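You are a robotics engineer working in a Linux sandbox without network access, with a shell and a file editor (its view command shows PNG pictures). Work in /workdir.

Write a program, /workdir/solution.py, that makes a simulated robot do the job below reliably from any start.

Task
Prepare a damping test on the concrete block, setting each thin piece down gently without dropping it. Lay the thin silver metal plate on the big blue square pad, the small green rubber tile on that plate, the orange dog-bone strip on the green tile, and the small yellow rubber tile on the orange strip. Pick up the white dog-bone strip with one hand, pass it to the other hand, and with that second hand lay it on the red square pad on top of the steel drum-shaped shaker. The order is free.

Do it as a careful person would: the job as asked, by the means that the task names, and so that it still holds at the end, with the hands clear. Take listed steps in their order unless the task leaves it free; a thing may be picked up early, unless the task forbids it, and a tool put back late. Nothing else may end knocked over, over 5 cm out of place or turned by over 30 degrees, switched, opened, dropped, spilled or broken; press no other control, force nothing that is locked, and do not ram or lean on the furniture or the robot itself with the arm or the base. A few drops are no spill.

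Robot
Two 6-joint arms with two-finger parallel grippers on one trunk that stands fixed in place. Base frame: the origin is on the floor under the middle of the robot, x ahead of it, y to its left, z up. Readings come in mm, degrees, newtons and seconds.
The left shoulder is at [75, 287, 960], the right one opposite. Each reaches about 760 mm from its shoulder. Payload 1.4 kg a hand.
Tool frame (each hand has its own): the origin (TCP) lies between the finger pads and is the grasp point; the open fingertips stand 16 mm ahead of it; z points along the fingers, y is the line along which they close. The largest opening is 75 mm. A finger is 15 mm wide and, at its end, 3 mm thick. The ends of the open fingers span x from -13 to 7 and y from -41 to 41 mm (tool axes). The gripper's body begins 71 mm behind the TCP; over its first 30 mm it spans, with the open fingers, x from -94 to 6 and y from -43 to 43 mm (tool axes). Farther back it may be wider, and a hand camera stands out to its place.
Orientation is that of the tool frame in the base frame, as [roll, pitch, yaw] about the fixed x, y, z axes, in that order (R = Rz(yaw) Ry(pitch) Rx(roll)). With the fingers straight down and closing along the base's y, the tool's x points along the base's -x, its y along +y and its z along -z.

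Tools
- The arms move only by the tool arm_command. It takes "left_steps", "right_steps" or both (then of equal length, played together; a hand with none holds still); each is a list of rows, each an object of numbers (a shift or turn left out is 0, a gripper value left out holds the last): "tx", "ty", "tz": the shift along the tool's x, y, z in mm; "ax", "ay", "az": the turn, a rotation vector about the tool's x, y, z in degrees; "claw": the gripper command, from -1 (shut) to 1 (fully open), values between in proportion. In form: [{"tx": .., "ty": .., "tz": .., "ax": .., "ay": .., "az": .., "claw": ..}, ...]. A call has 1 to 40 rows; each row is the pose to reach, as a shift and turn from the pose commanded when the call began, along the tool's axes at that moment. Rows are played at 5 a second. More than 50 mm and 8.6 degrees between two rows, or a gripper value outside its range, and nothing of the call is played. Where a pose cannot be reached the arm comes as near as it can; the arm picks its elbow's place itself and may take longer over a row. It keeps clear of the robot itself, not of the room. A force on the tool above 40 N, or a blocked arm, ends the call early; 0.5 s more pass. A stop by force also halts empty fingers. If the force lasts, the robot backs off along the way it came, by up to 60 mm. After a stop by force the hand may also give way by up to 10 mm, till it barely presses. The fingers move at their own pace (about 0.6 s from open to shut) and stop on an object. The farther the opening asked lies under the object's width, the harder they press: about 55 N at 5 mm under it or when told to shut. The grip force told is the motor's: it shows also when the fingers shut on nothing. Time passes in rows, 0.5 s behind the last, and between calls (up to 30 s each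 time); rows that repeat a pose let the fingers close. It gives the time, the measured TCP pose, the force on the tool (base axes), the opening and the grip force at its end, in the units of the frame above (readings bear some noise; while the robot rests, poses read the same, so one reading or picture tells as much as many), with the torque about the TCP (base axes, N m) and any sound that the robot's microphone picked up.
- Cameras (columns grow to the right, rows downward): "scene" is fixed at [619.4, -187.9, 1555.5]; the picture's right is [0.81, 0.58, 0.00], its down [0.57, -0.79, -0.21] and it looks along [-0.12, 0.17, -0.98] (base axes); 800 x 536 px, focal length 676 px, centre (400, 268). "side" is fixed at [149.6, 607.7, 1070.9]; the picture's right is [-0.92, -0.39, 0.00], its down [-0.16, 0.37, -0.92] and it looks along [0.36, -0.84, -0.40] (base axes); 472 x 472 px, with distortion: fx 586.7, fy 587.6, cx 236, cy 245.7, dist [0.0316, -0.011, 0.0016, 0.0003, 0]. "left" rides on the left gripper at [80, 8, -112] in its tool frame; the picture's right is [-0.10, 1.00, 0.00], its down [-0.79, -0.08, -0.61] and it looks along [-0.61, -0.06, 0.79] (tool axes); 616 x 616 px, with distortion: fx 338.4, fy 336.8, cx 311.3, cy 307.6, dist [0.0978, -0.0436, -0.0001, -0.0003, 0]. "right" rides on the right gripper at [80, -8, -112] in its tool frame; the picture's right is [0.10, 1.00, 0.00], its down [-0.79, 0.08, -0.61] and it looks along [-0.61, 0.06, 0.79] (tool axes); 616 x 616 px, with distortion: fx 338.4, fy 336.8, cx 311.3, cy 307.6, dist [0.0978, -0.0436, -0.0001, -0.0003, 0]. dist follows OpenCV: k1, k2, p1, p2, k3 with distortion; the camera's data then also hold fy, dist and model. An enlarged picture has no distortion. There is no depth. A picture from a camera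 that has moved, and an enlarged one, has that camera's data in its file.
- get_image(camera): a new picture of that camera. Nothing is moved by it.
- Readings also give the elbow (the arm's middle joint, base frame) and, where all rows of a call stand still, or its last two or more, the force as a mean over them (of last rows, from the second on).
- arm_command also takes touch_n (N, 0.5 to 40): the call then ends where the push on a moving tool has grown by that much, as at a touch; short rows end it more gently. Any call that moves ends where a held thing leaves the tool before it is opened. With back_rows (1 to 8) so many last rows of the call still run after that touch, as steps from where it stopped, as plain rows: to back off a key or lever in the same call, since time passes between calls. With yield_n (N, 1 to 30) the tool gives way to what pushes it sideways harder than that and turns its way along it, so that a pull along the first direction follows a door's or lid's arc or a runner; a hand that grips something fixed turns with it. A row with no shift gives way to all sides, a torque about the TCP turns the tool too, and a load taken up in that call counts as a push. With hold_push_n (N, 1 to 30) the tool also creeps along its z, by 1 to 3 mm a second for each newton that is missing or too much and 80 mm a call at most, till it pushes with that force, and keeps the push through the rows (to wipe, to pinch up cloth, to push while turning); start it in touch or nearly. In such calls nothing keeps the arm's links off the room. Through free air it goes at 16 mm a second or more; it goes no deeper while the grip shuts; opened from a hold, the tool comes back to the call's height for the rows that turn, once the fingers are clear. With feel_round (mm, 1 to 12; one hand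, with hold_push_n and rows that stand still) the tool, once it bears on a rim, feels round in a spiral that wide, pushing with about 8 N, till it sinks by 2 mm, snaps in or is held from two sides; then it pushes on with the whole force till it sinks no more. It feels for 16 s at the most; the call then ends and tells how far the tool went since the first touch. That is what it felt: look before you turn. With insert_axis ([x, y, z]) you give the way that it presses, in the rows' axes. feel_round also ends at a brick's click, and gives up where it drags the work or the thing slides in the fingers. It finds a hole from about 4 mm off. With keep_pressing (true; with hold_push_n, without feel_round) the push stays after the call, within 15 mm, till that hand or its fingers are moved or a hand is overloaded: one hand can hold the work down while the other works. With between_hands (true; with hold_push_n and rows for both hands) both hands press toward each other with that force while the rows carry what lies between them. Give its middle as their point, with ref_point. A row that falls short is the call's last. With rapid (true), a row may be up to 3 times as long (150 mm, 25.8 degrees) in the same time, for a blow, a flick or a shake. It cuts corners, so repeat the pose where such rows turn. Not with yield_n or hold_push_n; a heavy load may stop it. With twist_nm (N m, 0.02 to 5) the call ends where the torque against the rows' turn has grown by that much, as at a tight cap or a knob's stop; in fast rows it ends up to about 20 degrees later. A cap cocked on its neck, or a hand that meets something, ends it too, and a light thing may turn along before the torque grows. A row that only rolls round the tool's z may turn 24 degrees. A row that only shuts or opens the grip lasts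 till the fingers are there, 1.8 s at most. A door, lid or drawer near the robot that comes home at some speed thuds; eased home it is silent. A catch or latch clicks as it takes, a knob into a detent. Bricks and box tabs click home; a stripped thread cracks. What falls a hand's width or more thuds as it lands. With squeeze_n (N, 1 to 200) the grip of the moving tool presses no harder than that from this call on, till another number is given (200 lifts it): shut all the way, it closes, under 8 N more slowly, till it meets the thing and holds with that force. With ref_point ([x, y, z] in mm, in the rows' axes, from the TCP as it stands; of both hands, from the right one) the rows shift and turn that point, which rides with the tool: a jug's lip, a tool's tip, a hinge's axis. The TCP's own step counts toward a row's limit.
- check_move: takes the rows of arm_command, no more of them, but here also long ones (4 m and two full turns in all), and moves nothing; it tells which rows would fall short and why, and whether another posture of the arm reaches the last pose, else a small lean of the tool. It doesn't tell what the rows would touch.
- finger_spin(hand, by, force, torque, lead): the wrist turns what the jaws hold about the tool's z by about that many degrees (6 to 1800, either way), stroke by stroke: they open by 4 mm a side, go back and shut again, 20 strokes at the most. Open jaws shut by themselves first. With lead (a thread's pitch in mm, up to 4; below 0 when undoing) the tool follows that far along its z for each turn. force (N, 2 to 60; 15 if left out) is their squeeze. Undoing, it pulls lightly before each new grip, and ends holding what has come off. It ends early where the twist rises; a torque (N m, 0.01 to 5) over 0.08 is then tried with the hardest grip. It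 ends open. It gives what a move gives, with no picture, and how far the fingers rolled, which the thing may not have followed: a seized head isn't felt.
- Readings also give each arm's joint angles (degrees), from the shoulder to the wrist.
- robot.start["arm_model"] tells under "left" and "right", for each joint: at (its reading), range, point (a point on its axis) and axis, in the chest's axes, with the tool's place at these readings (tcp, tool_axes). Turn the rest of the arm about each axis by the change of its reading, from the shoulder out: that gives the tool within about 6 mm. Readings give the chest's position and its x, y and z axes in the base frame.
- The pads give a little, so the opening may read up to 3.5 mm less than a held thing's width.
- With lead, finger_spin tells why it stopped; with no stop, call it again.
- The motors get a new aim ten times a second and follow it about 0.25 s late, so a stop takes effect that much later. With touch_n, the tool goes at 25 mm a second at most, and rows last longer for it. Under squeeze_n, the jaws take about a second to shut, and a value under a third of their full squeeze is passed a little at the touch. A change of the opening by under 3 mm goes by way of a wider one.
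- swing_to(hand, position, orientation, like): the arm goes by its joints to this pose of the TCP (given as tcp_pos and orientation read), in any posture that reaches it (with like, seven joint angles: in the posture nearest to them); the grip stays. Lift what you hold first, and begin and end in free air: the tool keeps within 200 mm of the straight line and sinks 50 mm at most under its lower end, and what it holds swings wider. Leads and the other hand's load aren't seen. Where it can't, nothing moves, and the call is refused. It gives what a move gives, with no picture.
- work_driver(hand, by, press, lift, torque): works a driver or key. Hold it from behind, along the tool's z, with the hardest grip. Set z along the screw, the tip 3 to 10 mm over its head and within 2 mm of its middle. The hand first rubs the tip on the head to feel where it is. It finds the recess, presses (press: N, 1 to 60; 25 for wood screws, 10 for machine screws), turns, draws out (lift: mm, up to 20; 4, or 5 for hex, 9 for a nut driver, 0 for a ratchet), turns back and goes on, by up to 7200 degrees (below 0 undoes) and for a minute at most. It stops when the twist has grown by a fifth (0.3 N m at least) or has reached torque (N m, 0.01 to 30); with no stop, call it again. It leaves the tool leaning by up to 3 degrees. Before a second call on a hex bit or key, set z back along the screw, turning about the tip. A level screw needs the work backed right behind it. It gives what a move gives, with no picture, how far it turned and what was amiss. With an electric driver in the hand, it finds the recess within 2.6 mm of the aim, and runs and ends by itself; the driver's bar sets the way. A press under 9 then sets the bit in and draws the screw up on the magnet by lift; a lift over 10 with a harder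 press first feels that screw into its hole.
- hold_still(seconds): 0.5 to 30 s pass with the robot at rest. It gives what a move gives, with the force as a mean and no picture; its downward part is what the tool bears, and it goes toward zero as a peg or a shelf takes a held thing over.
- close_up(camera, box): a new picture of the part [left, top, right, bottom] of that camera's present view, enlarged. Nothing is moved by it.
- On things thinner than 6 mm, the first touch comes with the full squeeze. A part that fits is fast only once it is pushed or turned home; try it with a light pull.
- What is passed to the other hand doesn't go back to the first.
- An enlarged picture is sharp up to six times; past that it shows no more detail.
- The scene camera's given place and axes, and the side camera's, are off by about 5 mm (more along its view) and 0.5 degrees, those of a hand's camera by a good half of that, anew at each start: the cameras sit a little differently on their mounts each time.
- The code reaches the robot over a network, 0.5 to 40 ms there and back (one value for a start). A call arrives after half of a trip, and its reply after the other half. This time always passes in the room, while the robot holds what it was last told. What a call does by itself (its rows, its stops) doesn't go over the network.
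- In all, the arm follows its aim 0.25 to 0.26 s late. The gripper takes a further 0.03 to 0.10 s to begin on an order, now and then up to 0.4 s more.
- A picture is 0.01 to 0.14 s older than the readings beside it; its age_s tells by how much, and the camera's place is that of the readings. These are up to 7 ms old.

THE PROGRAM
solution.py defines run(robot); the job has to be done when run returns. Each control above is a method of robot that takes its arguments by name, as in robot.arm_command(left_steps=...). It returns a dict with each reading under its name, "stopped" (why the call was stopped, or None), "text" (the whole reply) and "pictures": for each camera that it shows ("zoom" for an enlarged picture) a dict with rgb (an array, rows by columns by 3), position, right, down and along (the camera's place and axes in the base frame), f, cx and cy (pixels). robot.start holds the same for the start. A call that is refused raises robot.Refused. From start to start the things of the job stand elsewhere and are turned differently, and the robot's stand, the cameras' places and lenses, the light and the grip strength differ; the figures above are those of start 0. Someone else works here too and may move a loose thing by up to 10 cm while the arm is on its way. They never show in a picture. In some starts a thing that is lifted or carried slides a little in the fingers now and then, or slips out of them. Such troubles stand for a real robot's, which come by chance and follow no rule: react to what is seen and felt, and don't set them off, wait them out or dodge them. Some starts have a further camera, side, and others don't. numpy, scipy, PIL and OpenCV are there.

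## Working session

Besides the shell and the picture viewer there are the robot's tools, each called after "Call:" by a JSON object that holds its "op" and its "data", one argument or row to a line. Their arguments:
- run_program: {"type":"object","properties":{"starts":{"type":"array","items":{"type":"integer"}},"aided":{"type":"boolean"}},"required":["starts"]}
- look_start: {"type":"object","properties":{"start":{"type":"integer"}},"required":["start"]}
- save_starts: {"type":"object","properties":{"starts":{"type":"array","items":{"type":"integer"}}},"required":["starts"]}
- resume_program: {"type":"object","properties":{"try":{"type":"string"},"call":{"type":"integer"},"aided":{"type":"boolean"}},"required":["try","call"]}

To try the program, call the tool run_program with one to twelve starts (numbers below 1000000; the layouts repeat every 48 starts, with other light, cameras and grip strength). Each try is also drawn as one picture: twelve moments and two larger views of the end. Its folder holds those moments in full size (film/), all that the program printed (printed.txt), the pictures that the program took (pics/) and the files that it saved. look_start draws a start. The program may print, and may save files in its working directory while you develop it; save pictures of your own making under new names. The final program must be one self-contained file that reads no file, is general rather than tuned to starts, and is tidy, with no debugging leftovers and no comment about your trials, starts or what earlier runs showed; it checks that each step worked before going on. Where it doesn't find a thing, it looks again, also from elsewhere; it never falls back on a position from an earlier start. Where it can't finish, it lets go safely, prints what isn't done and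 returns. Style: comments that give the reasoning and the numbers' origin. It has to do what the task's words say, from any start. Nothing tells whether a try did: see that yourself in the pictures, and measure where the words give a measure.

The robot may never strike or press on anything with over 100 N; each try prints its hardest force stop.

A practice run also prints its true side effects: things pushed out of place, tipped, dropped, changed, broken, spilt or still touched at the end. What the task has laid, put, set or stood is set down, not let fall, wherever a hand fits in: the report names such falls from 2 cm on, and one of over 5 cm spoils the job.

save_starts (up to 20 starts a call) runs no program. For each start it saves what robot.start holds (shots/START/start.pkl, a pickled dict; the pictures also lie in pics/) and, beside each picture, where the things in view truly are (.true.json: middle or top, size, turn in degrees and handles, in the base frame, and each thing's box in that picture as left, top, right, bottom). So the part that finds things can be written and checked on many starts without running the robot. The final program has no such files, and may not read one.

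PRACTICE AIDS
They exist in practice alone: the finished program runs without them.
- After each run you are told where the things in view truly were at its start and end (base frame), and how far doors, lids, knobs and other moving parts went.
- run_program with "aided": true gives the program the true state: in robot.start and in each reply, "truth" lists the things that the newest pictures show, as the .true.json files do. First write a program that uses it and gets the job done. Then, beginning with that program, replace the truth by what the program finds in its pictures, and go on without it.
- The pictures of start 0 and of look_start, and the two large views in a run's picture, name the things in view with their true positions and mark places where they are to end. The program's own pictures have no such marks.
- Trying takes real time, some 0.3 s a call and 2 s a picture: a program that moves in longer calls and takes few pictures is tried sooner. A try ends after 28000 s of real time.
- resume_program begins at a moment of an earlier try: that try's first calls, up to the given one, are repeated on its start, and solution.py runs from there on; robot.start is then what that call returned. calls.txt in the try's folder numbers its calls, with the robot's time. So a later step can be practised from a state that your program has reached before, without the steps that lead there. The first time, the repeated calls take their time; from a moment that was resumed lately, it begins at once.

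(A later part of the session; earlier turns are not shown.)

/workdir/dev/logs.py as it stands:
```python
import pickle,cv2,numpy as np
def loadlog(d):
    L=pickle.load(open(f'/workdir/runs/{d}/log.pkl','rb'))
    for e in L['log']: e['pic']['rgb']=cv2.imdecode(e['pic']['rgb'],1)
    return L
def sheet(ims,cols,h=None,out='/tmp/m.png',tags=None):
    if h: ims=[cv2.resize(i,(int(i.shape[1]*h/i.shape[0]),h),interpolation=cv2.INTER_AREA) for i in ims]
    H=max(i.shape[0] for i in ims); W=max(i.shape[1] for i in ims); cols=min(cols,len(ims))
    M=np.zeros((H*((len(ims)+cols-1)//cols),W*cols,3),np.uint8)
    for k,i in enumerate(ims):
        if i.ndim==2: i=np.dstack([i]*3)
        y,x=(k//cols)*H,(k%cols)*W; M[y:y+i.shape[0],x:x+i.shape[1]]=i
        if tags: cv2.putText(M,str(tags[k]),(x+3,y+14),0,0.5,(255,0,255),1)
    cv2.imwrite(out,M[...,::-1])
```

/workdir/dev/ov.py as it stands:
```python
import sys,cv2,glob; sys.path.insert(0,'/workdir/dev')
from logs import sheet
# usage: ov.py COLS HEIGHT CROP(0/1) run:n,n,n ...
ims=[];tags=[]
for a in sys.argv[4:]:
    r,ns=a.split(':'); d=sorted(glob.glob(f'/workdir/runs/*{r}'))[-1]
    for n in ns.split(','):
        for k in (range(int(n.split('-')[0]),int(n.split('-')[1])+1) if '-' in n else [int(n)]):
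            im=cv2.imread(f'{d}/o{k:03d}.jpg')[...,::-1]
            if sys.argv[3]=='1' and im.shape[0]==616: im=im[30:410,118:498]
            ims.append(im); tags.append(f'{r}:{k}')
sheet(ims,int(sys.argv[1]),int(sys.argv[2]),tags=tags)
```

```bash
cd /workdir && grep -n "TROUBLE" -B6 -A7 runs/016_start45/trace.txt | cut -c1-220 | head -60
```

```text
151-[127 229.5]   move l len424 miss[-0.4  0.4 -1.8][-0.2  0.3  0. ] F[ 1.2 -2.8 -2.4] w56.5
152-[128 229.5] look43S l ye1.0/1.0 gr0.9/0.5 or1.0/1.0 bo0.9/0.3 tip[437.   -4.2 628.6] d[-0.8  0.6  0.5 -0.1 -0.4  0.2] 0.6s
153-[129 232.4]   move l len43 miss[-0.1 -0.3  0. ][ 0.1 -0.1 -0.1] F[-1.1  2.1  0.5] w56.5
154-[130 232.4] look44  l ye0.9/1.0 gr0.8/0.5 or1.0/0.7 bo1.0/0.1 tip[463.7  12.6 598.4] d[-0.8 -0.2  0.8 -0.   0.1 -0.1] 0.3s
155-[131 235.2]   move l len22 miss[ 1.7 -1.8  0.7][ 0.2  0.  -0.3] F[-1.8  3.4  3.2] w56.5
156-[132 235.2] look45  l bl0.6/0.2 ye0.1/0.4 pl0.6/0.4 gr0.7/0.4 or1.0/0.7 tip[464.5  10.8 576.2] d[-0.2  0.3  0.1  0.   0.  -0. ] 0.3s
157:[132 235.2] TROUBLE the yellow piece is gone from its place
158-[132 235.2] PRINT Setback: the yellow piece is gone from its place.
159-[133 236.7]   grip l 68.5 -> 68.8 0.1N moved[1.5 1.  0.8]
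160-[134 239.4]   move l len40 miss[-0.4  2.5 -0.5][-0.3 -0.   0.2] F[ 4.3 -5.8 -3.3] w68.8
161-[135 239.4] look46S l ye0.9/1.0 gr0.9/0.4 or1.0/0.6 bo0.9/0.3 tip[464.   13.5 615.1] d[ 0.6  0.2 -0.6  0.   0.   0.1] 0.5s
162-[135 239.4] == pick  yellow left {'heading': 0.0, 'along': 0.0, 'tilt': 55.0, 'lean': 0.0, 'skew': -10.0}
163-[135 239.4]   path least21 0.0s kind0 ends21,46
164-[136 242.0]   move l len35 miss[-0.5  0.7 -0.1][-0.1  0.2  0.1] F[-0.4 -0.4  0.2] w56.4
165-[137 242.0] look47S l ye1.0/1.0 gr0.9/0.4 or1.0/0.8 bo0.8/0.2 tip[438.7  -3.9 629.9] d[-0.3 -0.2  0.2 -0.  -0.1 -0. ] 0.6s
166-[138 244.9]   move l len44 miss[-0.4  0.   0.8][-0.   0.   0.1] F[-1.2  2.4  0.5] w56.4
167-[139 244.9] look48  l bl0.5/0.2 ye0.9/0.6 gr0.7/0.3 or1.0/0.7 bo1.0/0.1 tip[463.6  13.  598.7] d[-0.3 -0.2  0.6  0.   0.1 -0.1] 0.3s
168-[140 247.8]   move l len23 miss[ 0.3 -0.6  3. ][-0.1  0.   0.1] F[-3.4  6.   3.8] w56.4
169-[141 247.8] look49  l bl0.5/0.2 ye0.0/0.4 pl0.5/0.3 gr1.0/0.7 or1.0/0.8 tip[463.5  12.5 577.4] d[ 0.8  0.6  0.4 -0.   0.   0.1] 0.3s
170:[141 247.8] TROUBLE the yellow piece is gone from its place
171-[141 247.8] PRINT Setback: the yellow piece is gone from its place.
172-[142 249.8]   grip l 68.4 -> 68.4 0.0N moved[1.3 0.7 0.9]
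173-[143 252.5]   move l len40 miss[ 0.3  0.3 -0.8][-0. -0.  0.] F[ 1.4 -3.9 -2.6] w68.4
174-[144 252.5] look50S l ye0.9/1.0 gr1.0/0.4 or1.0/0.6 bo0.8/0.2 tip[464.4  12.8 617.5] d[-0.4 -0.6 -0.5  0.1 -0.  -0. ] 0.5s
175-[144 252.5] == pick  yellow left {'heading': 0.0, 'along': 0.0, 'tilt': 60.0, 'lean': 0.0, 'skew': -10.0}
176-[144 252.5]   path least26 0.0s kind0 ends26,46
177-[145 255.3]   move l len33 miss[-1.7  1.9 -1.3][-0.2  0.   0.3] F[-1.2  2.4  0.7] w56.6
178-[146 255.3] look51S l bl0.9/0.2 ye0.8/1.0 gr0.3/0.5 or1.0/0.8 bo0.9/0.1 tip[437.6  -2.1 628.8] d[ 0.1 -0.1 -0.3  0.  -0.   0. ] 0.5s
179-[147 258.2]   move l len44 miss[ 2.3 -1.6  2.3][ 0.3  0.1 -0.4] F[ 3.  -5.3 -3.8] w56.6
180-[148 258.2] look52  l bl1.0/0.1 ye0.0/0.4 gr0.6/0.3 or0.9/0.7 tip[466.6  14.6 599.8] d[-0.1  1.9  1.2 -0.2  0.   0.2] 0.4s
181:[148 258.2] TROUBLE the yellow piece is gone from its place
182-[148 258.2] PRINT Setback: the yellow piece is gone from its place.
183-[149 259.7]   grip l 68.6 -> 68.6 0.2N moved[-0.   1.3 -0.8]
184-[150 262.4]   move l len40 miss[-0.8  0.4 -1.2][-0.  -0.   0.1] F[-0.8  1.8  0.6] w68.6
185-[151 262.4] look53S l ye0.9/1.0 gr0.9/0.3 or1.0/0.2 bo0.9/0.2 tip[465.6  14.9 637.7] d[-1.  -1.4 -0.5  0.1 -0.  -0.2] 0.8s
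186-[151 262.4] == pick  yellow left {'heading': 0.0, 'along': -7.0, 'tilt': 45.0, 'lean': 0.0, 'skew': -10.0}
187-[151 262.4]   path least25 0.0s kind0 ends25,46
188-[152 265.9]   move l len60 miss[1.  0.1 1.8][ 0.1 -0.1  0. ] F[-0.3 -0.1 -0.1] w56.6
```

```bash
cd /workdir && python3 dev/ov.py 3 520 0 016_start45:44,45,49,51,52,53 2>&1 | tail -3; sed -n 1,330p src/p3_vision.py
```

```text
# ----------------------------------------------------------------------------
# Pictures
# ----------------------------------------------------------------------------
# Hue (degrees, concrete at the origin of the chroma plane) and its spread over lamps and cameras.
HUES = {"red": (24, 13), "orange": (48, 11), "board": (55, 10), "yellow": (76, 9), "green": (172, 35), "blue": (252, 25)}
ROUNDING = {"red": 2.0, "blue": 2.0, "green": 1.6, "yellow": 1.6, "board": 2.0}  # radius of the edges
LABEL = (25.0, 10.4)  # on the plate
BOARD_SIZE = (270, 345, 22)
# A finger's outline as its hand's camera sees it (tool axes, y from the gripping face): up the outer
# side, over the tip and down the inner side. The tips touch some 3 mm beyond it along the line of sight.
FINGER_SILHOUETTE = np.array([(8.3, 11.7, -24.5), (7.2, 7.8, -12.9), (7.8, 2.6, 13.5), (7.2, 0.1, 13.5),
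                              (-3.8, 0.1, 13.5), (-24, 0.1, -10.5)])


def chroma(rgb):
    r, g, b = np.moveaxis(rgb + 8, -1, 0)
    mean = (r + g + b) / 3
    return (r - g) / mean, ((r + g) / 2 - b) / mean, mean


def likeness(name, rgb):
    """How well colours suit a thing, from 0 to 1."""
    a, b, mean = chroma(rgb)
    saturation = np.hypot(a, b)
    if name not in HUES:
        return ramp(saturation, 0.35, 0.22)
    hue, spread = HUES[name]
    if 30 < hue < 120:
        hue = hue + np.interp(mean, (80, 200, 240), (0, 9, 25))  # in strong light the red channel runs out first
    off = np.abs(wrap(np.degrees(np.arctan2(b, a)) - hue))
    like = ramp(off, 1.7 * spread, spread) * ramp(saturation, 0.13, 0.27)
    return like + (np.maximum(like, 0.45) - like) * ramp(mean, 30, 18)  # deep shade could be any colour


def colour_gains(picture):
    """Gains that take out a camera's colour cast; most of a wide picture is grey floor and concrete."""
    rgb = np.asarray(picture["rgb"], np.float32)[::4, ::4].reshape(-1, 3)
    a, b, mean = chroma(rgb)
    lit = (mean > np.percentile(mean, 45)) & (mean < max(225, np.percentile(mean, 70)))
    cast = rgb[lit & (np.hypot(a - np.median(a[lit]), b - np.median(b[lit])) < 0.15)].mean(0)
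    cast *= (1.015, 1, 0.975)  # concrete is a little warmer than that mixture
    return cast.mean() / cast


class View:
    """A picture with its lens. The camera frame has x to the right, y down and z along the view."""

    def __init__(self, picture, gains):
        self.rgb = np.asarray(picture["rgb"], np.float32) * gains
        self.size = np.array(self.rgb.shape[1::-1])
        axes = np.array([picture[k] for k in ("right", "down", "along")], float).T
        self.camera = pose(picture["position"], Rotation.from_matrix(axes).as_matrix())
        self.f = np.array([picture["f"], picture.get("fy") or picture["f"]])
        self.centre = np.array([picture["cx"], picture["cy"]]) - 0.5
        self.dist = np.zeros(5) if picture.get("dist") is None else np.array(picture["dist"], float)

    def pixels(self, points):
        q = (points - self.camera[:3, 3]) @ self.camera[:3, :3]
        depth = np.maximum(q[..., 2], 1e-3)
        x, y = q[..., 0] / depth, q[..., 1] / depth
        r = np.minimum(x * x + y * y, 2.0)
        k1, k2, p1, p2, k3 = self.dist
        g = 1 + r * (k1 + r * (k2 + r * k3))
        return np.stack([x * g + 2 * p1 * x * y + p2 * (r + 2 * x * x),
                         y * g + p1 * (r + 2 * y * y) + 2 * p2 * x * y], -1) * self.f + self.centre

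    def colours(self, points):
        """Colours at a two-dimensional array of points."""
        uv = np.clip(self.pixels(points), -5, 2000).astype(np.float32)
        return cv2.remap(self.rgb, uv[..., 0], uv[..., 1], cv2.INTER_LINEAR, borderMode=cv2.BORDER_REPLICATE)

    def shows(self, points, hulls=()):
        """Which points (n, 3) lie in the picture with none of the convex hulls in front of them."""
        uv = self.pixels(points)
        seen = ((uv > 3) & (uv < self.size - 4)).all(-1)
        eye = self.camera[:3, 3]
        rays = np.ascontiguousarray((points - eye).T, np.float32)
        for planes in hulls:
            start = (planes[:, :3] @ eye + planes[:, 3]).astype(np.float32)
            front = start > 0
            if front.any():
                # A ray is stopped if it has passed all planes that face the eye before it leaves by another.
                rate = (planes[:, :3].astype(np.float32) / -(start[:, None] + np.float32(1e-6))) @ rays
                entry = rate[front].min(0)
                seen &= (entry < 1) | (entry < rate[~front].max(0, initial=0))
        return seen

    def overlooks(self, points):
        """Whether points are seen from at least 20 degrees above, so that a shape can be told from its top."""
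        sight = self.camera[:3, 3] - points
        return sight[..., 2] > 0.34 * norm(sight, axis=-1)

    def pixel_size(self, points):
        return ((points - self.camera[:3, 3]) @ self.camera[:3, 2]) / self.f[0]


def hull(points):
    return np.unique(ConvexHull(points).equations.round(5), axis=0)


def solid_hull(solid, grow=0.0):
    half = solid.half + grow
    if len(half) == 2:
        normals = np.vstack([turn(2, np.arange(0, 360, 22.5))[:, :3, 0], [(0, 0, 1), (0, 0, -1)]])
        reach = np.r_[np.full(16, half[0]), half[1], half[1]]
    else:
        normals, reach = np.vstack([np.eye(3), -np.eye(3)]), np.r_[half, half]
    normals = normals @ solid.place[:3, :3].T
    return np.c_[normals, -reach - normals @ solid.place[:3, 3]]


def hand_hulls(tool, opening):
    """Fingers and palm, 1.5 mm oversize."""
    x, z = FINGER_OUTLINE.T
    thick = 3 + (16 - z) * 24 / 73
    hulls = [hull(apply(tool, np.vstack([np.c_[x, s * (opening / 2 + y), z] for y in (0 * thick, thick)])))
             for s in (-1, 1)]
    return [h - (0, 0, 0, 1.5) for h in hulls] + [solid_hull(box((-100, 12), (-58, 58), (-125, -66)).moved(tool))]


def arm_hulls(F, opening):
    """A whole arm, given by its frames, as seen by another camera; 6 mm oversize."""
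    rays = np.array([(x, y, z) for x in (-1, 0, 1) for y in (-1, 0, 1) for z in (-1, 0, 1) if x or y or z], float)
    rays /= norm(rays, axis=1)[:, None]
    parts = list(zip(F, LINKS)) + [(F[4], PALM[-13:-9]), (F[4], PALM[-9:-1])]
    return [h - (0, 0, 0, 4) for h in hand_hulls(F[4], opening)] + \
        [hull(apply(M, (s[:, None, :3] + (s[:, None, 3:] + 6) * rays).reshape(-1, 3))) for M, s in parts]


def outline(name):
    """Corners of a thing seen from above, anticlockwise, and its height."""
    x, y, z = BOARD_SIZE if name == "board" else SIZE[name]
    x, y = x / 2, y / 2
    half = [(x, -y), (x, y)]
    if name in STRIPS:
        half += [(TAB_FROM, y), (NECK_TO, NECK_WIDTH / 2), (-NECK_TO, NECK_WIDTH / 2), (-TAB_FROM, y)]
    return np.vstack([half, -np.array(half)]), z


def piece_hulls(name, M, grow=0.0):
    if name not in STRIPS:
        x, y, z = np.array(BOARD_SIZE if name == "board" else SIZE[name]) / 2
        return [solid_hull(Solid(M @ pose((0, 0, z)), (x, y, z)), grow)]
    corners, height = outline(name)
    parts = corners[corners[:, 0] > 0], corners[corners[:, 0] < 0], corners[np.abs(corners[:, 0]) < TAB_FROM] * (1.2, 1)
    return [hull(apply(M, [(x, y, z) for x, y in part for z in (0, height)])) - (0, 0, 0, grow) for part in parts]


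def visible_edges(name, eye, spacing):
    """Points on the edges that stand out from this eye, in the thing's frame: the points, the way
    along each edge and the way out of the thing square to the line of sight."""
    corners, height = outline(name)
    radius = ROUNDING.get(name, 0.0)
    corners = corners - radius * np.sign(corners)
    low, high, up = radius, height - radius, np.array([0, 0, 1.0])
    ends = np.roll(corners, -1, 0)
    sides = np.c_[(ends - corners) @ ((0, -1), (1, 0)) / norm(ends - corners, axis=1)[:, None], np.zeros(len(ends))]
    facing = (sides[:, :2] * (eye[:2] - corners)).sum(1) > 0
    top, bottom = eye[2] > high, eye[2] < low
    # The grey flanks of the white strip stand out from the concrete only close up and from the side.
    flanks = name != "white" or spacing < 3 and eye[2] < 0.6 * norm(eye[:2])
    lines = []
    for i, (a, b) in enumerate(zip(corners, ends)):
        # White and silver have no colour to tell their flanks by, so their top edges count all round.
        if top != facing[i] or top and name in ("white", "plate"):
            lines.append(((*a, high), (*b, high), sides[i] - up if top and facing[i] else sides[i] + up))
        if bottom != facing[i] and flanks:
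            lines.append(((*a, low), (*b, low), sides[i] - up))
        if facing[i] != facing[i - 1] and np.cross(sides[i - 1], sides[i])[2] > 0 and flanks:
            lines.append(((*a, low), (*a, high), sides[i] + sides[i - 1]))
    if name == "plate" and top:
        label = np.c_[np.sign(corners) * LABEL / 2, np.full(4, high)]
        lines += [(label[i], label[(i + 1) % 4], sides[i]) for i in range(4)]
    points, along, out = sample_lines(lines, eye, spacing)
    return points + radius * out, along, out


def sample_lines(lines, eye, spacing):
    """Points that are evenly spaced as seen from the eye."""
    points, along, out = [np.zeros((0, 3))], [np.zeros((0, 3))], [np.zeros((0, 3))]
    for a, b, outward in lines:
        a, b = np.array(a, float), np.array(b, float)
        W = np.cross(a - eye, b - a)
        n = int(norm(W) / norm((a + b) / 2 - eye) / spacing + 0.5)
        if n:
            points.append(a + (b - a) * ((np.arange(n) + 0.7) / (n + 0.4))[:, None])
            along.append(np.tile((b - a) / norm(b - a), (n, 1)))
            out.append(np.tile(W / norm(W) * np.sign(W @ outward), (n, 1)))
    return np.vstack(points), np.vstack(along), np.vstack(out)


def find_edges(view, name, points, along, out, lit, reach):
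    """For each point, how far out (mm) the thing's edge lies in the picture, and how clear it is (0 to 1).
    `lit` marks the edges of a top face that is in sight."""
    pixel = view.pixel_size(points)[:, None]
    step = np.maximum(0.6 * pixel, reach / 22)
    n = int(np.ceil((reach / step).max()))
    t = np.arange(-n - 6, n + 7) * step
    line = points[:, None] + t[..., None] * out[:, None]
    rgb = sum(view.colours(line + k * np.maximum(pixel, 0.4)[..., None] * along[:, None]) for k in (-1, 0, 1)) / 3
    rgb = cv2.GaussianBlur(rgb, (5, 1), 0.9)
    brightness = rgb.mean(-1)
    slope = norm(rgb[:, 2:] - rgb[:, :-2], axis=-1) / (brightness[:, 1:-1] + 60)
    slope, t = slope[:, 4:-4], t[:, 5:-5]

    def either_side(values):
        return values[:, :-10] / 2 + values[:, 2:-8] / 2, values[:, 10:] / 2 + values[:, 8:-2] / 2

    inside, outside = either_side(likeness(name, rgb))
    inner, outer = either_side(np.log(brightness + 15))
    if name in HUES:
        fitting = np.clip(inside - outside, 0, 1)
        if name == "orange":  # wood has nearly its hue, but is less red
            fitting = np.maximum(fitting, 0.6 * inside * ramp(np.subtract(*either_side(chroma(rgb)[0])), 0.03, 0.1))
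    elif name == "white":
        fitting = inside * np.where(lit[:, None], ramp(inner - outer, 0.02, 0.15), 0.7)
    elif name == "finger":
        fitting = ramp(outer - inner, 0.1, 0.5) * ramp(inner, 4.9, 4.6)
    else:
        fitting = inside
    clear = fitting * slope ** 2 / (slope ** 2 + 0.05 ** 2)
    merit = clear * slope ** 0.3 * np.exp(-0.5 * (t / reach) ** 2) * (np.abs(t) <= reach + step)
    merit[:, 1:-1] *= (slope[:, 1:-1] >= slope[:, :-2]) & (slope[:, 1:-1] >= slope[:, 2:])
    rows, i = np.arange(len(points)), 1 + merit[:, 1:-1].argmax(1)
    before, peak, after = (slope[rows, i + k] for k in (-1, 0, 1))
    between = np.clip((after - before) / (2 * (2 * peak - before - after) + 1e-9), -0.5, 0.5)
    return t[rows, i] + between * step[:, 0], clear[rows, i] * (merit[rows, i] > 0)


def spread(*sigmas):
    """Covariance of a pose that may be off by so much along and about its own axes (mm, degrees)."""
    return np.diag((np.array(sigmas, float) + 1e-3) ** 2)


EXACT = spread(0, 0, 0, 0, 0, 0)


def motion_rows(M, points, out):
    """How far points move along `out` for each unit of a small shift and turn of the frame M."""
    R = M[:3, :3]
    return np.c_[out @ R, np.radians(np.cross(points - M[:3, 3], out) @ R)]


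def seen_from(covariance, M):
    """The covariance of a frame, told for another frame that is fixed at M in it."""
    A = np.vstack([motion_rows(np.eye(4), M[:3, 3], M[:3, :3].T), np.c_[np.zeros((3, 3)), M[:3, :3].T]])
    return A @ covariance @ A.T


class Item:
    """A thing in a fit, with its pose and the covariance of that. The fit leaves the share of its edges
    that are in sight, the share of those that were found, and the covariance as seen from the camera."""

    def __init__(self, name, M, covariance):
        self.name, self.pose, self.covariance = name, M, covariance
        self.count, self.seen, self.support, self.quality = 0, 0.0, 0.0, 0.0

    def confirmed(self):
        return self.seen > 0.15 and self.support > 0.45

    def hulls(self):
        return piece_hulls(self.name, self.pose, -0.8)

    def model(self, eye, spacing):
        return visible_edges(self.name, eye, max(spacing, 12.0 if self.name == "board" else 2.0))

    def edges(self, view, hulls):
        eye = apply(inv(self.pose), view.camera[:3, 3])
        P, T, W = self.model(eye, 3 * float(view.pixel_size(self.pose[:3, 3])))
        lit = (P[:, 2] > P[:, 2].max(initial=0) - 0.01) & (eye[2] - P[:, 2] > 0.07 * norm(eye))
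        P, T, W = apply(self.pose, P), T @ self.pose[:3, :3].T, W @ self.pose[:3, :3].T
        seen = view.shows(P, hulls)
        if self.name in STRIPS:
            seen &= view.shows(P + 0.3 * W, piece_hulls(self.name, self.pose, -0.3))
        if self.name in SIZE and len(P):
            seen &= view.colours(np.stack([P - W, P + W])).mean(-1).max(0) > 20  # nothing can be told in deep shade
        self.count, self.seen = seen.sum(), seen.sum() / max(len(P), 1)
        return P[seen], T[seen], W[seen], lit[seen]


class Fingers(Item):
    """The open fingers as their own camera sees them; they tell how that camera sits on its mount."""

    def __init__(self, tool, opening):
        super().__init__("finger", tool, spread(5, 5, 5, 0.2, 0.2, 0.2))
        self.opening = opening

    def hulls(self):
        return []

    def model(self, eye, spacing):
        parts = []
        for s in (-1, 1):
            corners = (FINGER_SILHOUETTE + (0, self.opening / 2, 0)) * (1, s, 1)
            outward = ((0, s, 0), (0, s, 0), (1, 0, 1), (0, -s, 0), (0, -s, 0))
            parts += [sample_lines([line], eye, min(1.5, norm(line[1] - line[0]) / 4))
                      for line in zip(corners, corners[1:], outward)]
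        return [np.vstack(arrays) for arrays in zip(*parts)]


def fit(view, items, covariance, fixed=(), riding=(), reaches=(6, 4, 2.5, 1.5, 1), expected=None):
    """Moves the camera and the items until their edges lie on those in the picture, seeking them within
    ever smaller reaches (mm). `covariance` is that of the camera about its expected pose; the new one is
    returned. `fixed` are hulls that hide things, and `riding` are such hulls in camera axes."""
    expected = view.camera if expected is None else expected
    first = [item.pose for item in items]
    x = np.r_[untwist(inv(expected) @ view.camera), np.zeros(6 * len(items))]
    information = prior = block_diag(inv(covariance), *[inv(item.covariance) for item in items])
    for reach in reaches:
        hulls = list(fixed) + [h @ inv(view.camera) for h in riding]
        own = [item.hulls() for item in items]
        J, offsets, clear, noise, owner = [], [], [], [], []
        for k, item in enumerate(items):
            P, T, W, lit = item.edges(view, hulls + [h for j, hs in enumerate(own) if j != k for h in hs])
            item.support = 0.0
            if len(P) >= 5:
                pixel = view.pixel_size(P)
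                t, c = find_edges(view, item.name, P, T, W, lit, max(reach, 1.5 * np.median(pixel)))
                rows = np.zeros((len(P), len(x)))
                rows[:, 6 * k + 6:6 * k + 12] = motion_rows(item.pose, P, W)
                rows[:, :6] = -motion_rows(view.camera, P, W)
                J.append(rows), offsets.append(t), clear.append(c), owner.append(np.full(len(P), k))
                noise.append(np.hypot(0.5 * pixel, 0.6 if item.name == "board" else 0.25))
        if not J:
            break
        J, offsets, clear, noise, owner = np.vstack(J), *map(np.concatenate, (offsets, clear, noise, owner))
        dx = np.zeros(len(x))
        for scale in (1, 0.6, 0.35, 0.25, 0.25):
```

View /tmp/m.png

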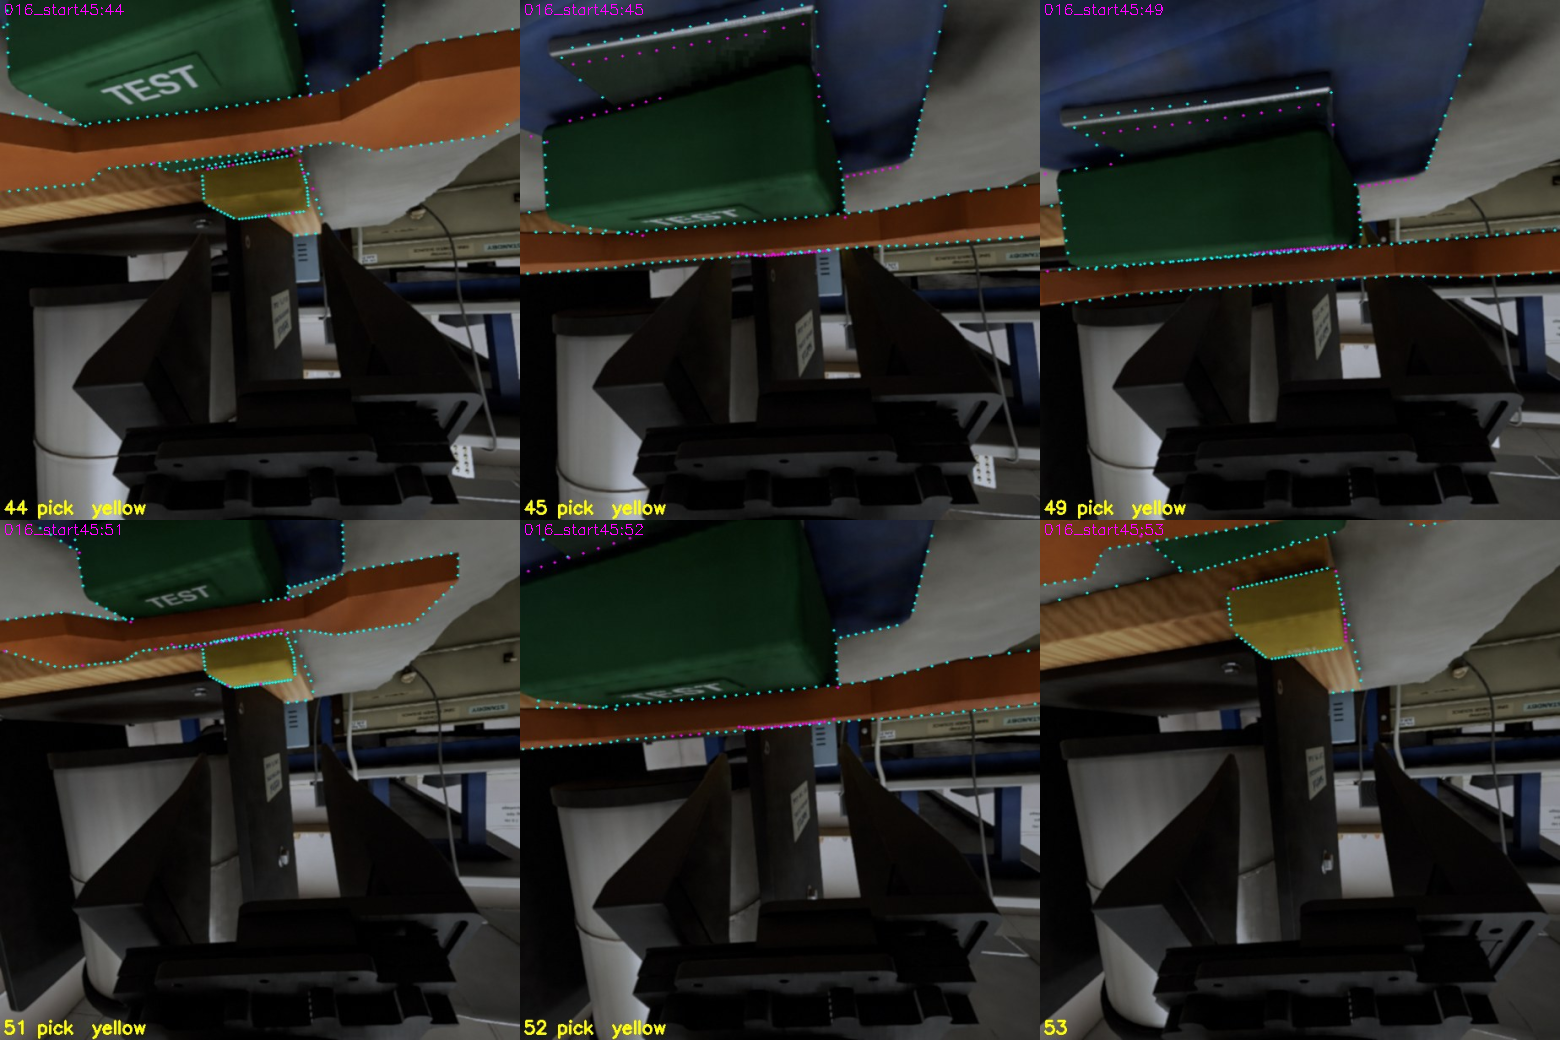

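```bash
cd /workdir && sed -n 330,500p src/p3_vision.py
```

```text
        for scale in (1, 0.6, 0.35, 0.25, 0.25):
            width = np.maximum(scale * reach, 1.3 * noise)
            # Neighbouring points share their errors, so only every fourth counts as a measurement.
            weight = clear / (1 + ((offsets - J @ dx) / width) ** 2) ** 2 / np.maximum(noise, 0.15 * reach) ** 2 / 4
            information = prior + J.T @ (J * weight[:, None])
            dx = np.linalg.solve(information, J.T @ (weight * offsets) - prior @ x)
        x += dx
        view.camera = expected @ twist(x[:6])
        found = ramp(clear, 0.1, 0.5) * (np.abs(offsets - J @ dx) < 2.2 * noise)
        for k, item in enumerate(items):
            item.pose = first[k] @ twist(x[6 * k + 6:6 * k + 12])
            item.support = float(found[owner == k].mean()) if (owner == k).any() else 0.0
    for k, item in enumerate(items):
        item.covariance = inv(information[6 * k + 6:6 * k + 12, 6 * k + 6:6 * k + 12])
    return inv(information)[:6, :6]


def align(view, covariance, known, found):
    """Moves the camera so that the points found (by name) come to lie before the known ones, each within
    about 3 mm. One that is more than 3.5 sigma off is left out: that piece may have been moved."""
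    names, eye, rows, offsets = list(found), view.camera[:3, 3], [], []
    for name in names:
        across = np.linalg.svd((found[name] - eye)[None])[2][1:]
        rows.append(-motion_rows(view.camera, known[name], across))
        offsets.append(across @ (found[name] - known[name]))
    best = 12 * len(names), np.zeros(6)
    for count in range(1, len(names) + 1):
        for some in itertools.combinations(range(len(names)), count):
            J, r = np.vstack([rows[i] for i in some]), np.concatenate([offsets[i] for i in some])
            weighed = np.linalg.solve(J @ covariance @ J.T + 3 ** 2 * np.eye(len(r)), r)
            cost = r @ weighed + 12 * (len(names) - count)
            if cost < best[0]:
                best = cost, covariance @ J.T @ weighed
    view.camera = view.camera @ twist(best[1])


# ----------------------------------------------------------------------------
# Searching a level plane for a piece
# ----------------------------------------------------------------------------
CELL = 1.5  # mm per cell of the top views that are searched


def stencil(corners, size):
    """Filled outline (mm about the middle) on a square of cells."""
    mask = np.zeros((size, size), np.uint8)
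    cv2.fillPoly(mask, [np.round((corners / CELL + size // 2) * 16).astype(np.int32)], 255, cv2.LINE_AA, 4)
    return mask.astype(np.float32) / 255


def unit_sum(kernel):
    return kernel / (np.abs(kernel).sum() + 1e-9)


def orientation_field(image, floor):
    """Edge directions as doubled angles in two channels, so that the sign of an edge does not count."""
    x, y = cv2.Sobel(image, cv2.CV_32F, 1, 0), cv2.Sobel(image, cv2.CV_32F, 0, 1)
    return np.stack([x * x - y * y, 2 * x * y]) / (x * x + y * y + floor ** 2)


def search(view, name, middle, reach, yaws, hulls, allowed=None, count=3):
    """Likely (score, pose), best first, of a piece lying at the height of `middle` and within `reach` of it."""
    corners, height = outline(name)
    size = 2 * int((norm(corners[0]) + 22) / CELL) + 1
    ticks = np.arange(-int(reach / CELL) - size // 2, int(reach / CELL) + size // 2 + 1) * CELL
    grid = np.stack([*np.meshgrid(ticks, ticks), np.full((len(ticks),) * 2, height)], -1) + middle
    seen = view.shows(grid[::3, ::3].reshape(-1, 3) + (0, 0, 1), hulls).reshape(grid[::3, ::3].shape[:2])
    seen = cv2.resize(seen.astype(np.float32), grid.shape[:2], interpolation=cv2.INTER_LINEAR)
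    if not seen.any():
        return []
    rgb = view.colours(grid)
    like = likeness(name, rgb) * ramp(rgb.max(-1), 15, 30)
    bright = cv2.GaussianBlur(np.log(rgb.mean(-1) + 15), (0, 0), 0.7)
    if name == "white":
        # White is at least a quarter brighter than the concrete, and narrower than 32 mm.
        like *= ramp(cv2.morphologyEx(bright, cv2.MORPH_TOPHAT, np.ones((21, 21), np.uint8)), 0.06, 0.2)
    layers = [(like - 0.35) * seen]
    if name == "plate":
        # The plate mirrors anything, so it is known by its edges, its label and the dark text on that.
        text = ramp(cv2.morphologyEx(bright, cv2.MORPH_BLACKHAT, np.ones((5, 5), np.uint8)), 0.04, 0.22)
        layers = [text * like * seen] + [cv2.GaussianBlur(f * seen, (0, 0), 0.9) for f in orientation_field(bright, 0.1)]
    # The flanks that face the camera show as if the underside lay shifted towards it.
    sight = view.camera[:3, 3] - middle
    shift = np.clip(sight[:2] * height / max(sight[2], 30), -18, 18) * (name in HUES)
    padded = [fft.next_fast_len(len(ticks), True)] * 2
    spectra = [fft.rfft2(layer.astype(np.float32), padded) for layer in layers]
    best, best_yaw = np.full(seen.shape, -9, np.float32), np.zeros(seen.shape, np.float32)
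    for yaw in yaws:
        R = turn(2, yaw)[:2, :2].T
        inside = np.max([stencil(corners @ R + k * shift, size) for k in (0, 0.5, 1)], 0)
        ring = cv2.dilate(inside, np.ones((7, 7), np.uint8)) - inside
        kernels = [unit_sum(inside) - unit_sum(ring)]
        if name == "plate":
            label = stencil(np.sign(corners) * LABEL / 2 @ R, size)
            rims = [orientation_field(shape, 2.0) for shape in (inside, label)]
            rims = [rim / np.hypot(*rim).sum() for rim in rims]
            kernels = [0.7 * (unit_sum(label) - unit_sum(inside - label)), *(0.8 * rims[0] + 0.2 * rims[1])]
        product = sum(a * fft.rfft2(k.astype(np.float32), padded).conj() for a, k in zip(spectra, kernels))
        score = np.roll(fft.irfft2(product, padded), size // 2, (0, 1))[:len(ticks), :len(ticks)]
        best_yaw[score > best], best = yaw, np.maximum(score, best)
    best[np.abs(grid[..., :2] - middle[:2]).max(-1) > reach] = -9
    if allowed is not None:
        best[best > 0.2] *= allowed(grid[best > 0.2] - (0, 0, height))
    found = []
    for _ in range(count):
        i, j = np.unravel_index(best.argmax(), best.shape)
        if best[i, j] < max([0.2] + [0.6 * s for s, _ in found]):
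            break
        found.append((float(best[i, j]), flat(*grid[i, j, :2], middle[2], best_yaw[i, j])))
        best[max(i - 12, 0):i + 13, max(j - 12, 0):j + 13] = -9
    return found


def search_hand(view, name, tool, hold, hulls):
    """The five likeliest poses of a held piece that has swung about the fingertips and slid between them."""
    shifts = np.arange(-12, 13, 1.5)
    steps = np.outer(shifts, tool[:3, :3] @ (0.87, 0, 0.5))  # across the camera's line of sight
    tries = []
    for swing in range(-30, 31, 2):
        item = Item(name, tool @ pose(TIP) @ turn(1, swing) @ pose(-TIP) @ hold, None)
        P, *rest = item.edges(view, hulls)
        eye = apply(inv(item.pose), view.camera[:3, 3]) - (0, 0, SIZE[name][2] / 2)
        if len(P) >= 5 and abs(eye[2]) > 14:  # seen edge-on, any piece's end face would fit
            _, clear = find_edges(view, name, np.vstack(P + steps[:, None]), *[np.concatenate([a] * len(steps)) for a in rest], 0.7)
            scores = (ramp(clear, 0.1, 0.5) - 0.35).reshape(len(steps), -1).sum(1) - (np.abs(shifts) + abs(swing)) / 5
            tries += [(score, pose(step) @ item.pose) for score, step in zip(scores, steps)]
    return [M for _, M in sorted(tries, key=lambda e: -e[0])[:5]]


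def symmetry(name):
    return 90 if SIZE[name][0] == SIZE[name][1] else 180


def recognise(view, name, middle, reach, hulls, yaws=None, allowed=None, solids=(), least=0.6):
    """The best find of a search, as an Item, or None. The `least` share of its edges must bear it out,
    and it must lie in none of the solids."""
    yaws = np.arange(0, symmetry(name), 7.5) if yaws is None else yaws
    finds = []
    for score, M in search(view, name, np.asarray(middle, float), reach, yaws, hulls, allowed):
        item, trial = Item(name, M, spread(6, 6, 0, 0, 0, 8)), copy.copy(view)
        # The camera may rise and lean a little about the piece, as its pose is not yet known for sure.
        rise = max(5, norm(M[:3, 3] - view.camera[:3, 3]) / 50)
        leeway = seen_from(spread(0, 0, rise, 2, 2, 0), inv(M) @ view.camera)
        fit(trial, [item], leeway, hulls, reaches=(5, 3, 1.5, 1))
        item.quality = score * item.support
        room = all(s.distance(piece_spheres(name, item.pose)[:, :3]).min() > -3 for s in solids)
        if room and item.seen > 0.3 and item.support > least and item.quality > (0.38 if name == "plate" else 0.25):
            finds.append(item)
    return max(finds, key=lambda item: item.quality, default=None)


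def find_bench(view, hulls):
    """Poses of the bench and the red pad from a view from above, or None. The pad marks the shaker's axis;
    the wooden board and the black side plates give the heading. The robot faces the bench's front."""
    red = recognise(view, "red", (600, 0, TABLE_TOP), 600, hulls, np.arange(0, 90, 10), least=0.45)
    if red is None:
        return None
    x, y = (a.ravel() for a in np.meshgrid(np.arange(-165, 166, 6.0), np.arange(-201, 202, 6.0)))
    around = np.c_[x, y, np.full(len(x), BOARD_TOP + 0.5)][(np.abs(x) > 110) | (np.abs(y) > 133)]
    plates = np.array([(x, y, 876) for x in range(-104, 105, 4) for y in (-124.5, 124.5)], float)
    rig, scores = [solid_hull(s) for s in SHAKER + NEIGHBOURS], {}
    for yaw in np.arange(-80, 80, 2.0):
        bench, local = flat(*red.pose[:2, 3], 0, yaw), copy.copy(view)
        local.camera = inv(bench) @ view.camera
        P = around[local.shows(around, rig + [h @ bench for h in hulls])]
        if len(P) > 20:
            expected = ~local.shows(P + 0.05 * (P - local.camera[:3, 3]), [solid_hull(BOARD)])
            wood = likeness("board", local.colours(P[None])[0])
            dark = ramp(local.colours(plates[None])[0].mean(-1), 110, 70) * local.shows(plates)
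            scores[yaw] = np.minimum(wood, expected).sum() / (np.maximum(wood, expected).sum() + 1) + 0.5 * dark.mean()
    yaw = max(scores, key=scores.get, default=None)
    return (flat(*red.pose[:2, 3], 0, yaw), red.pose) if scores and scores[yaw] > 0.5 else None
```

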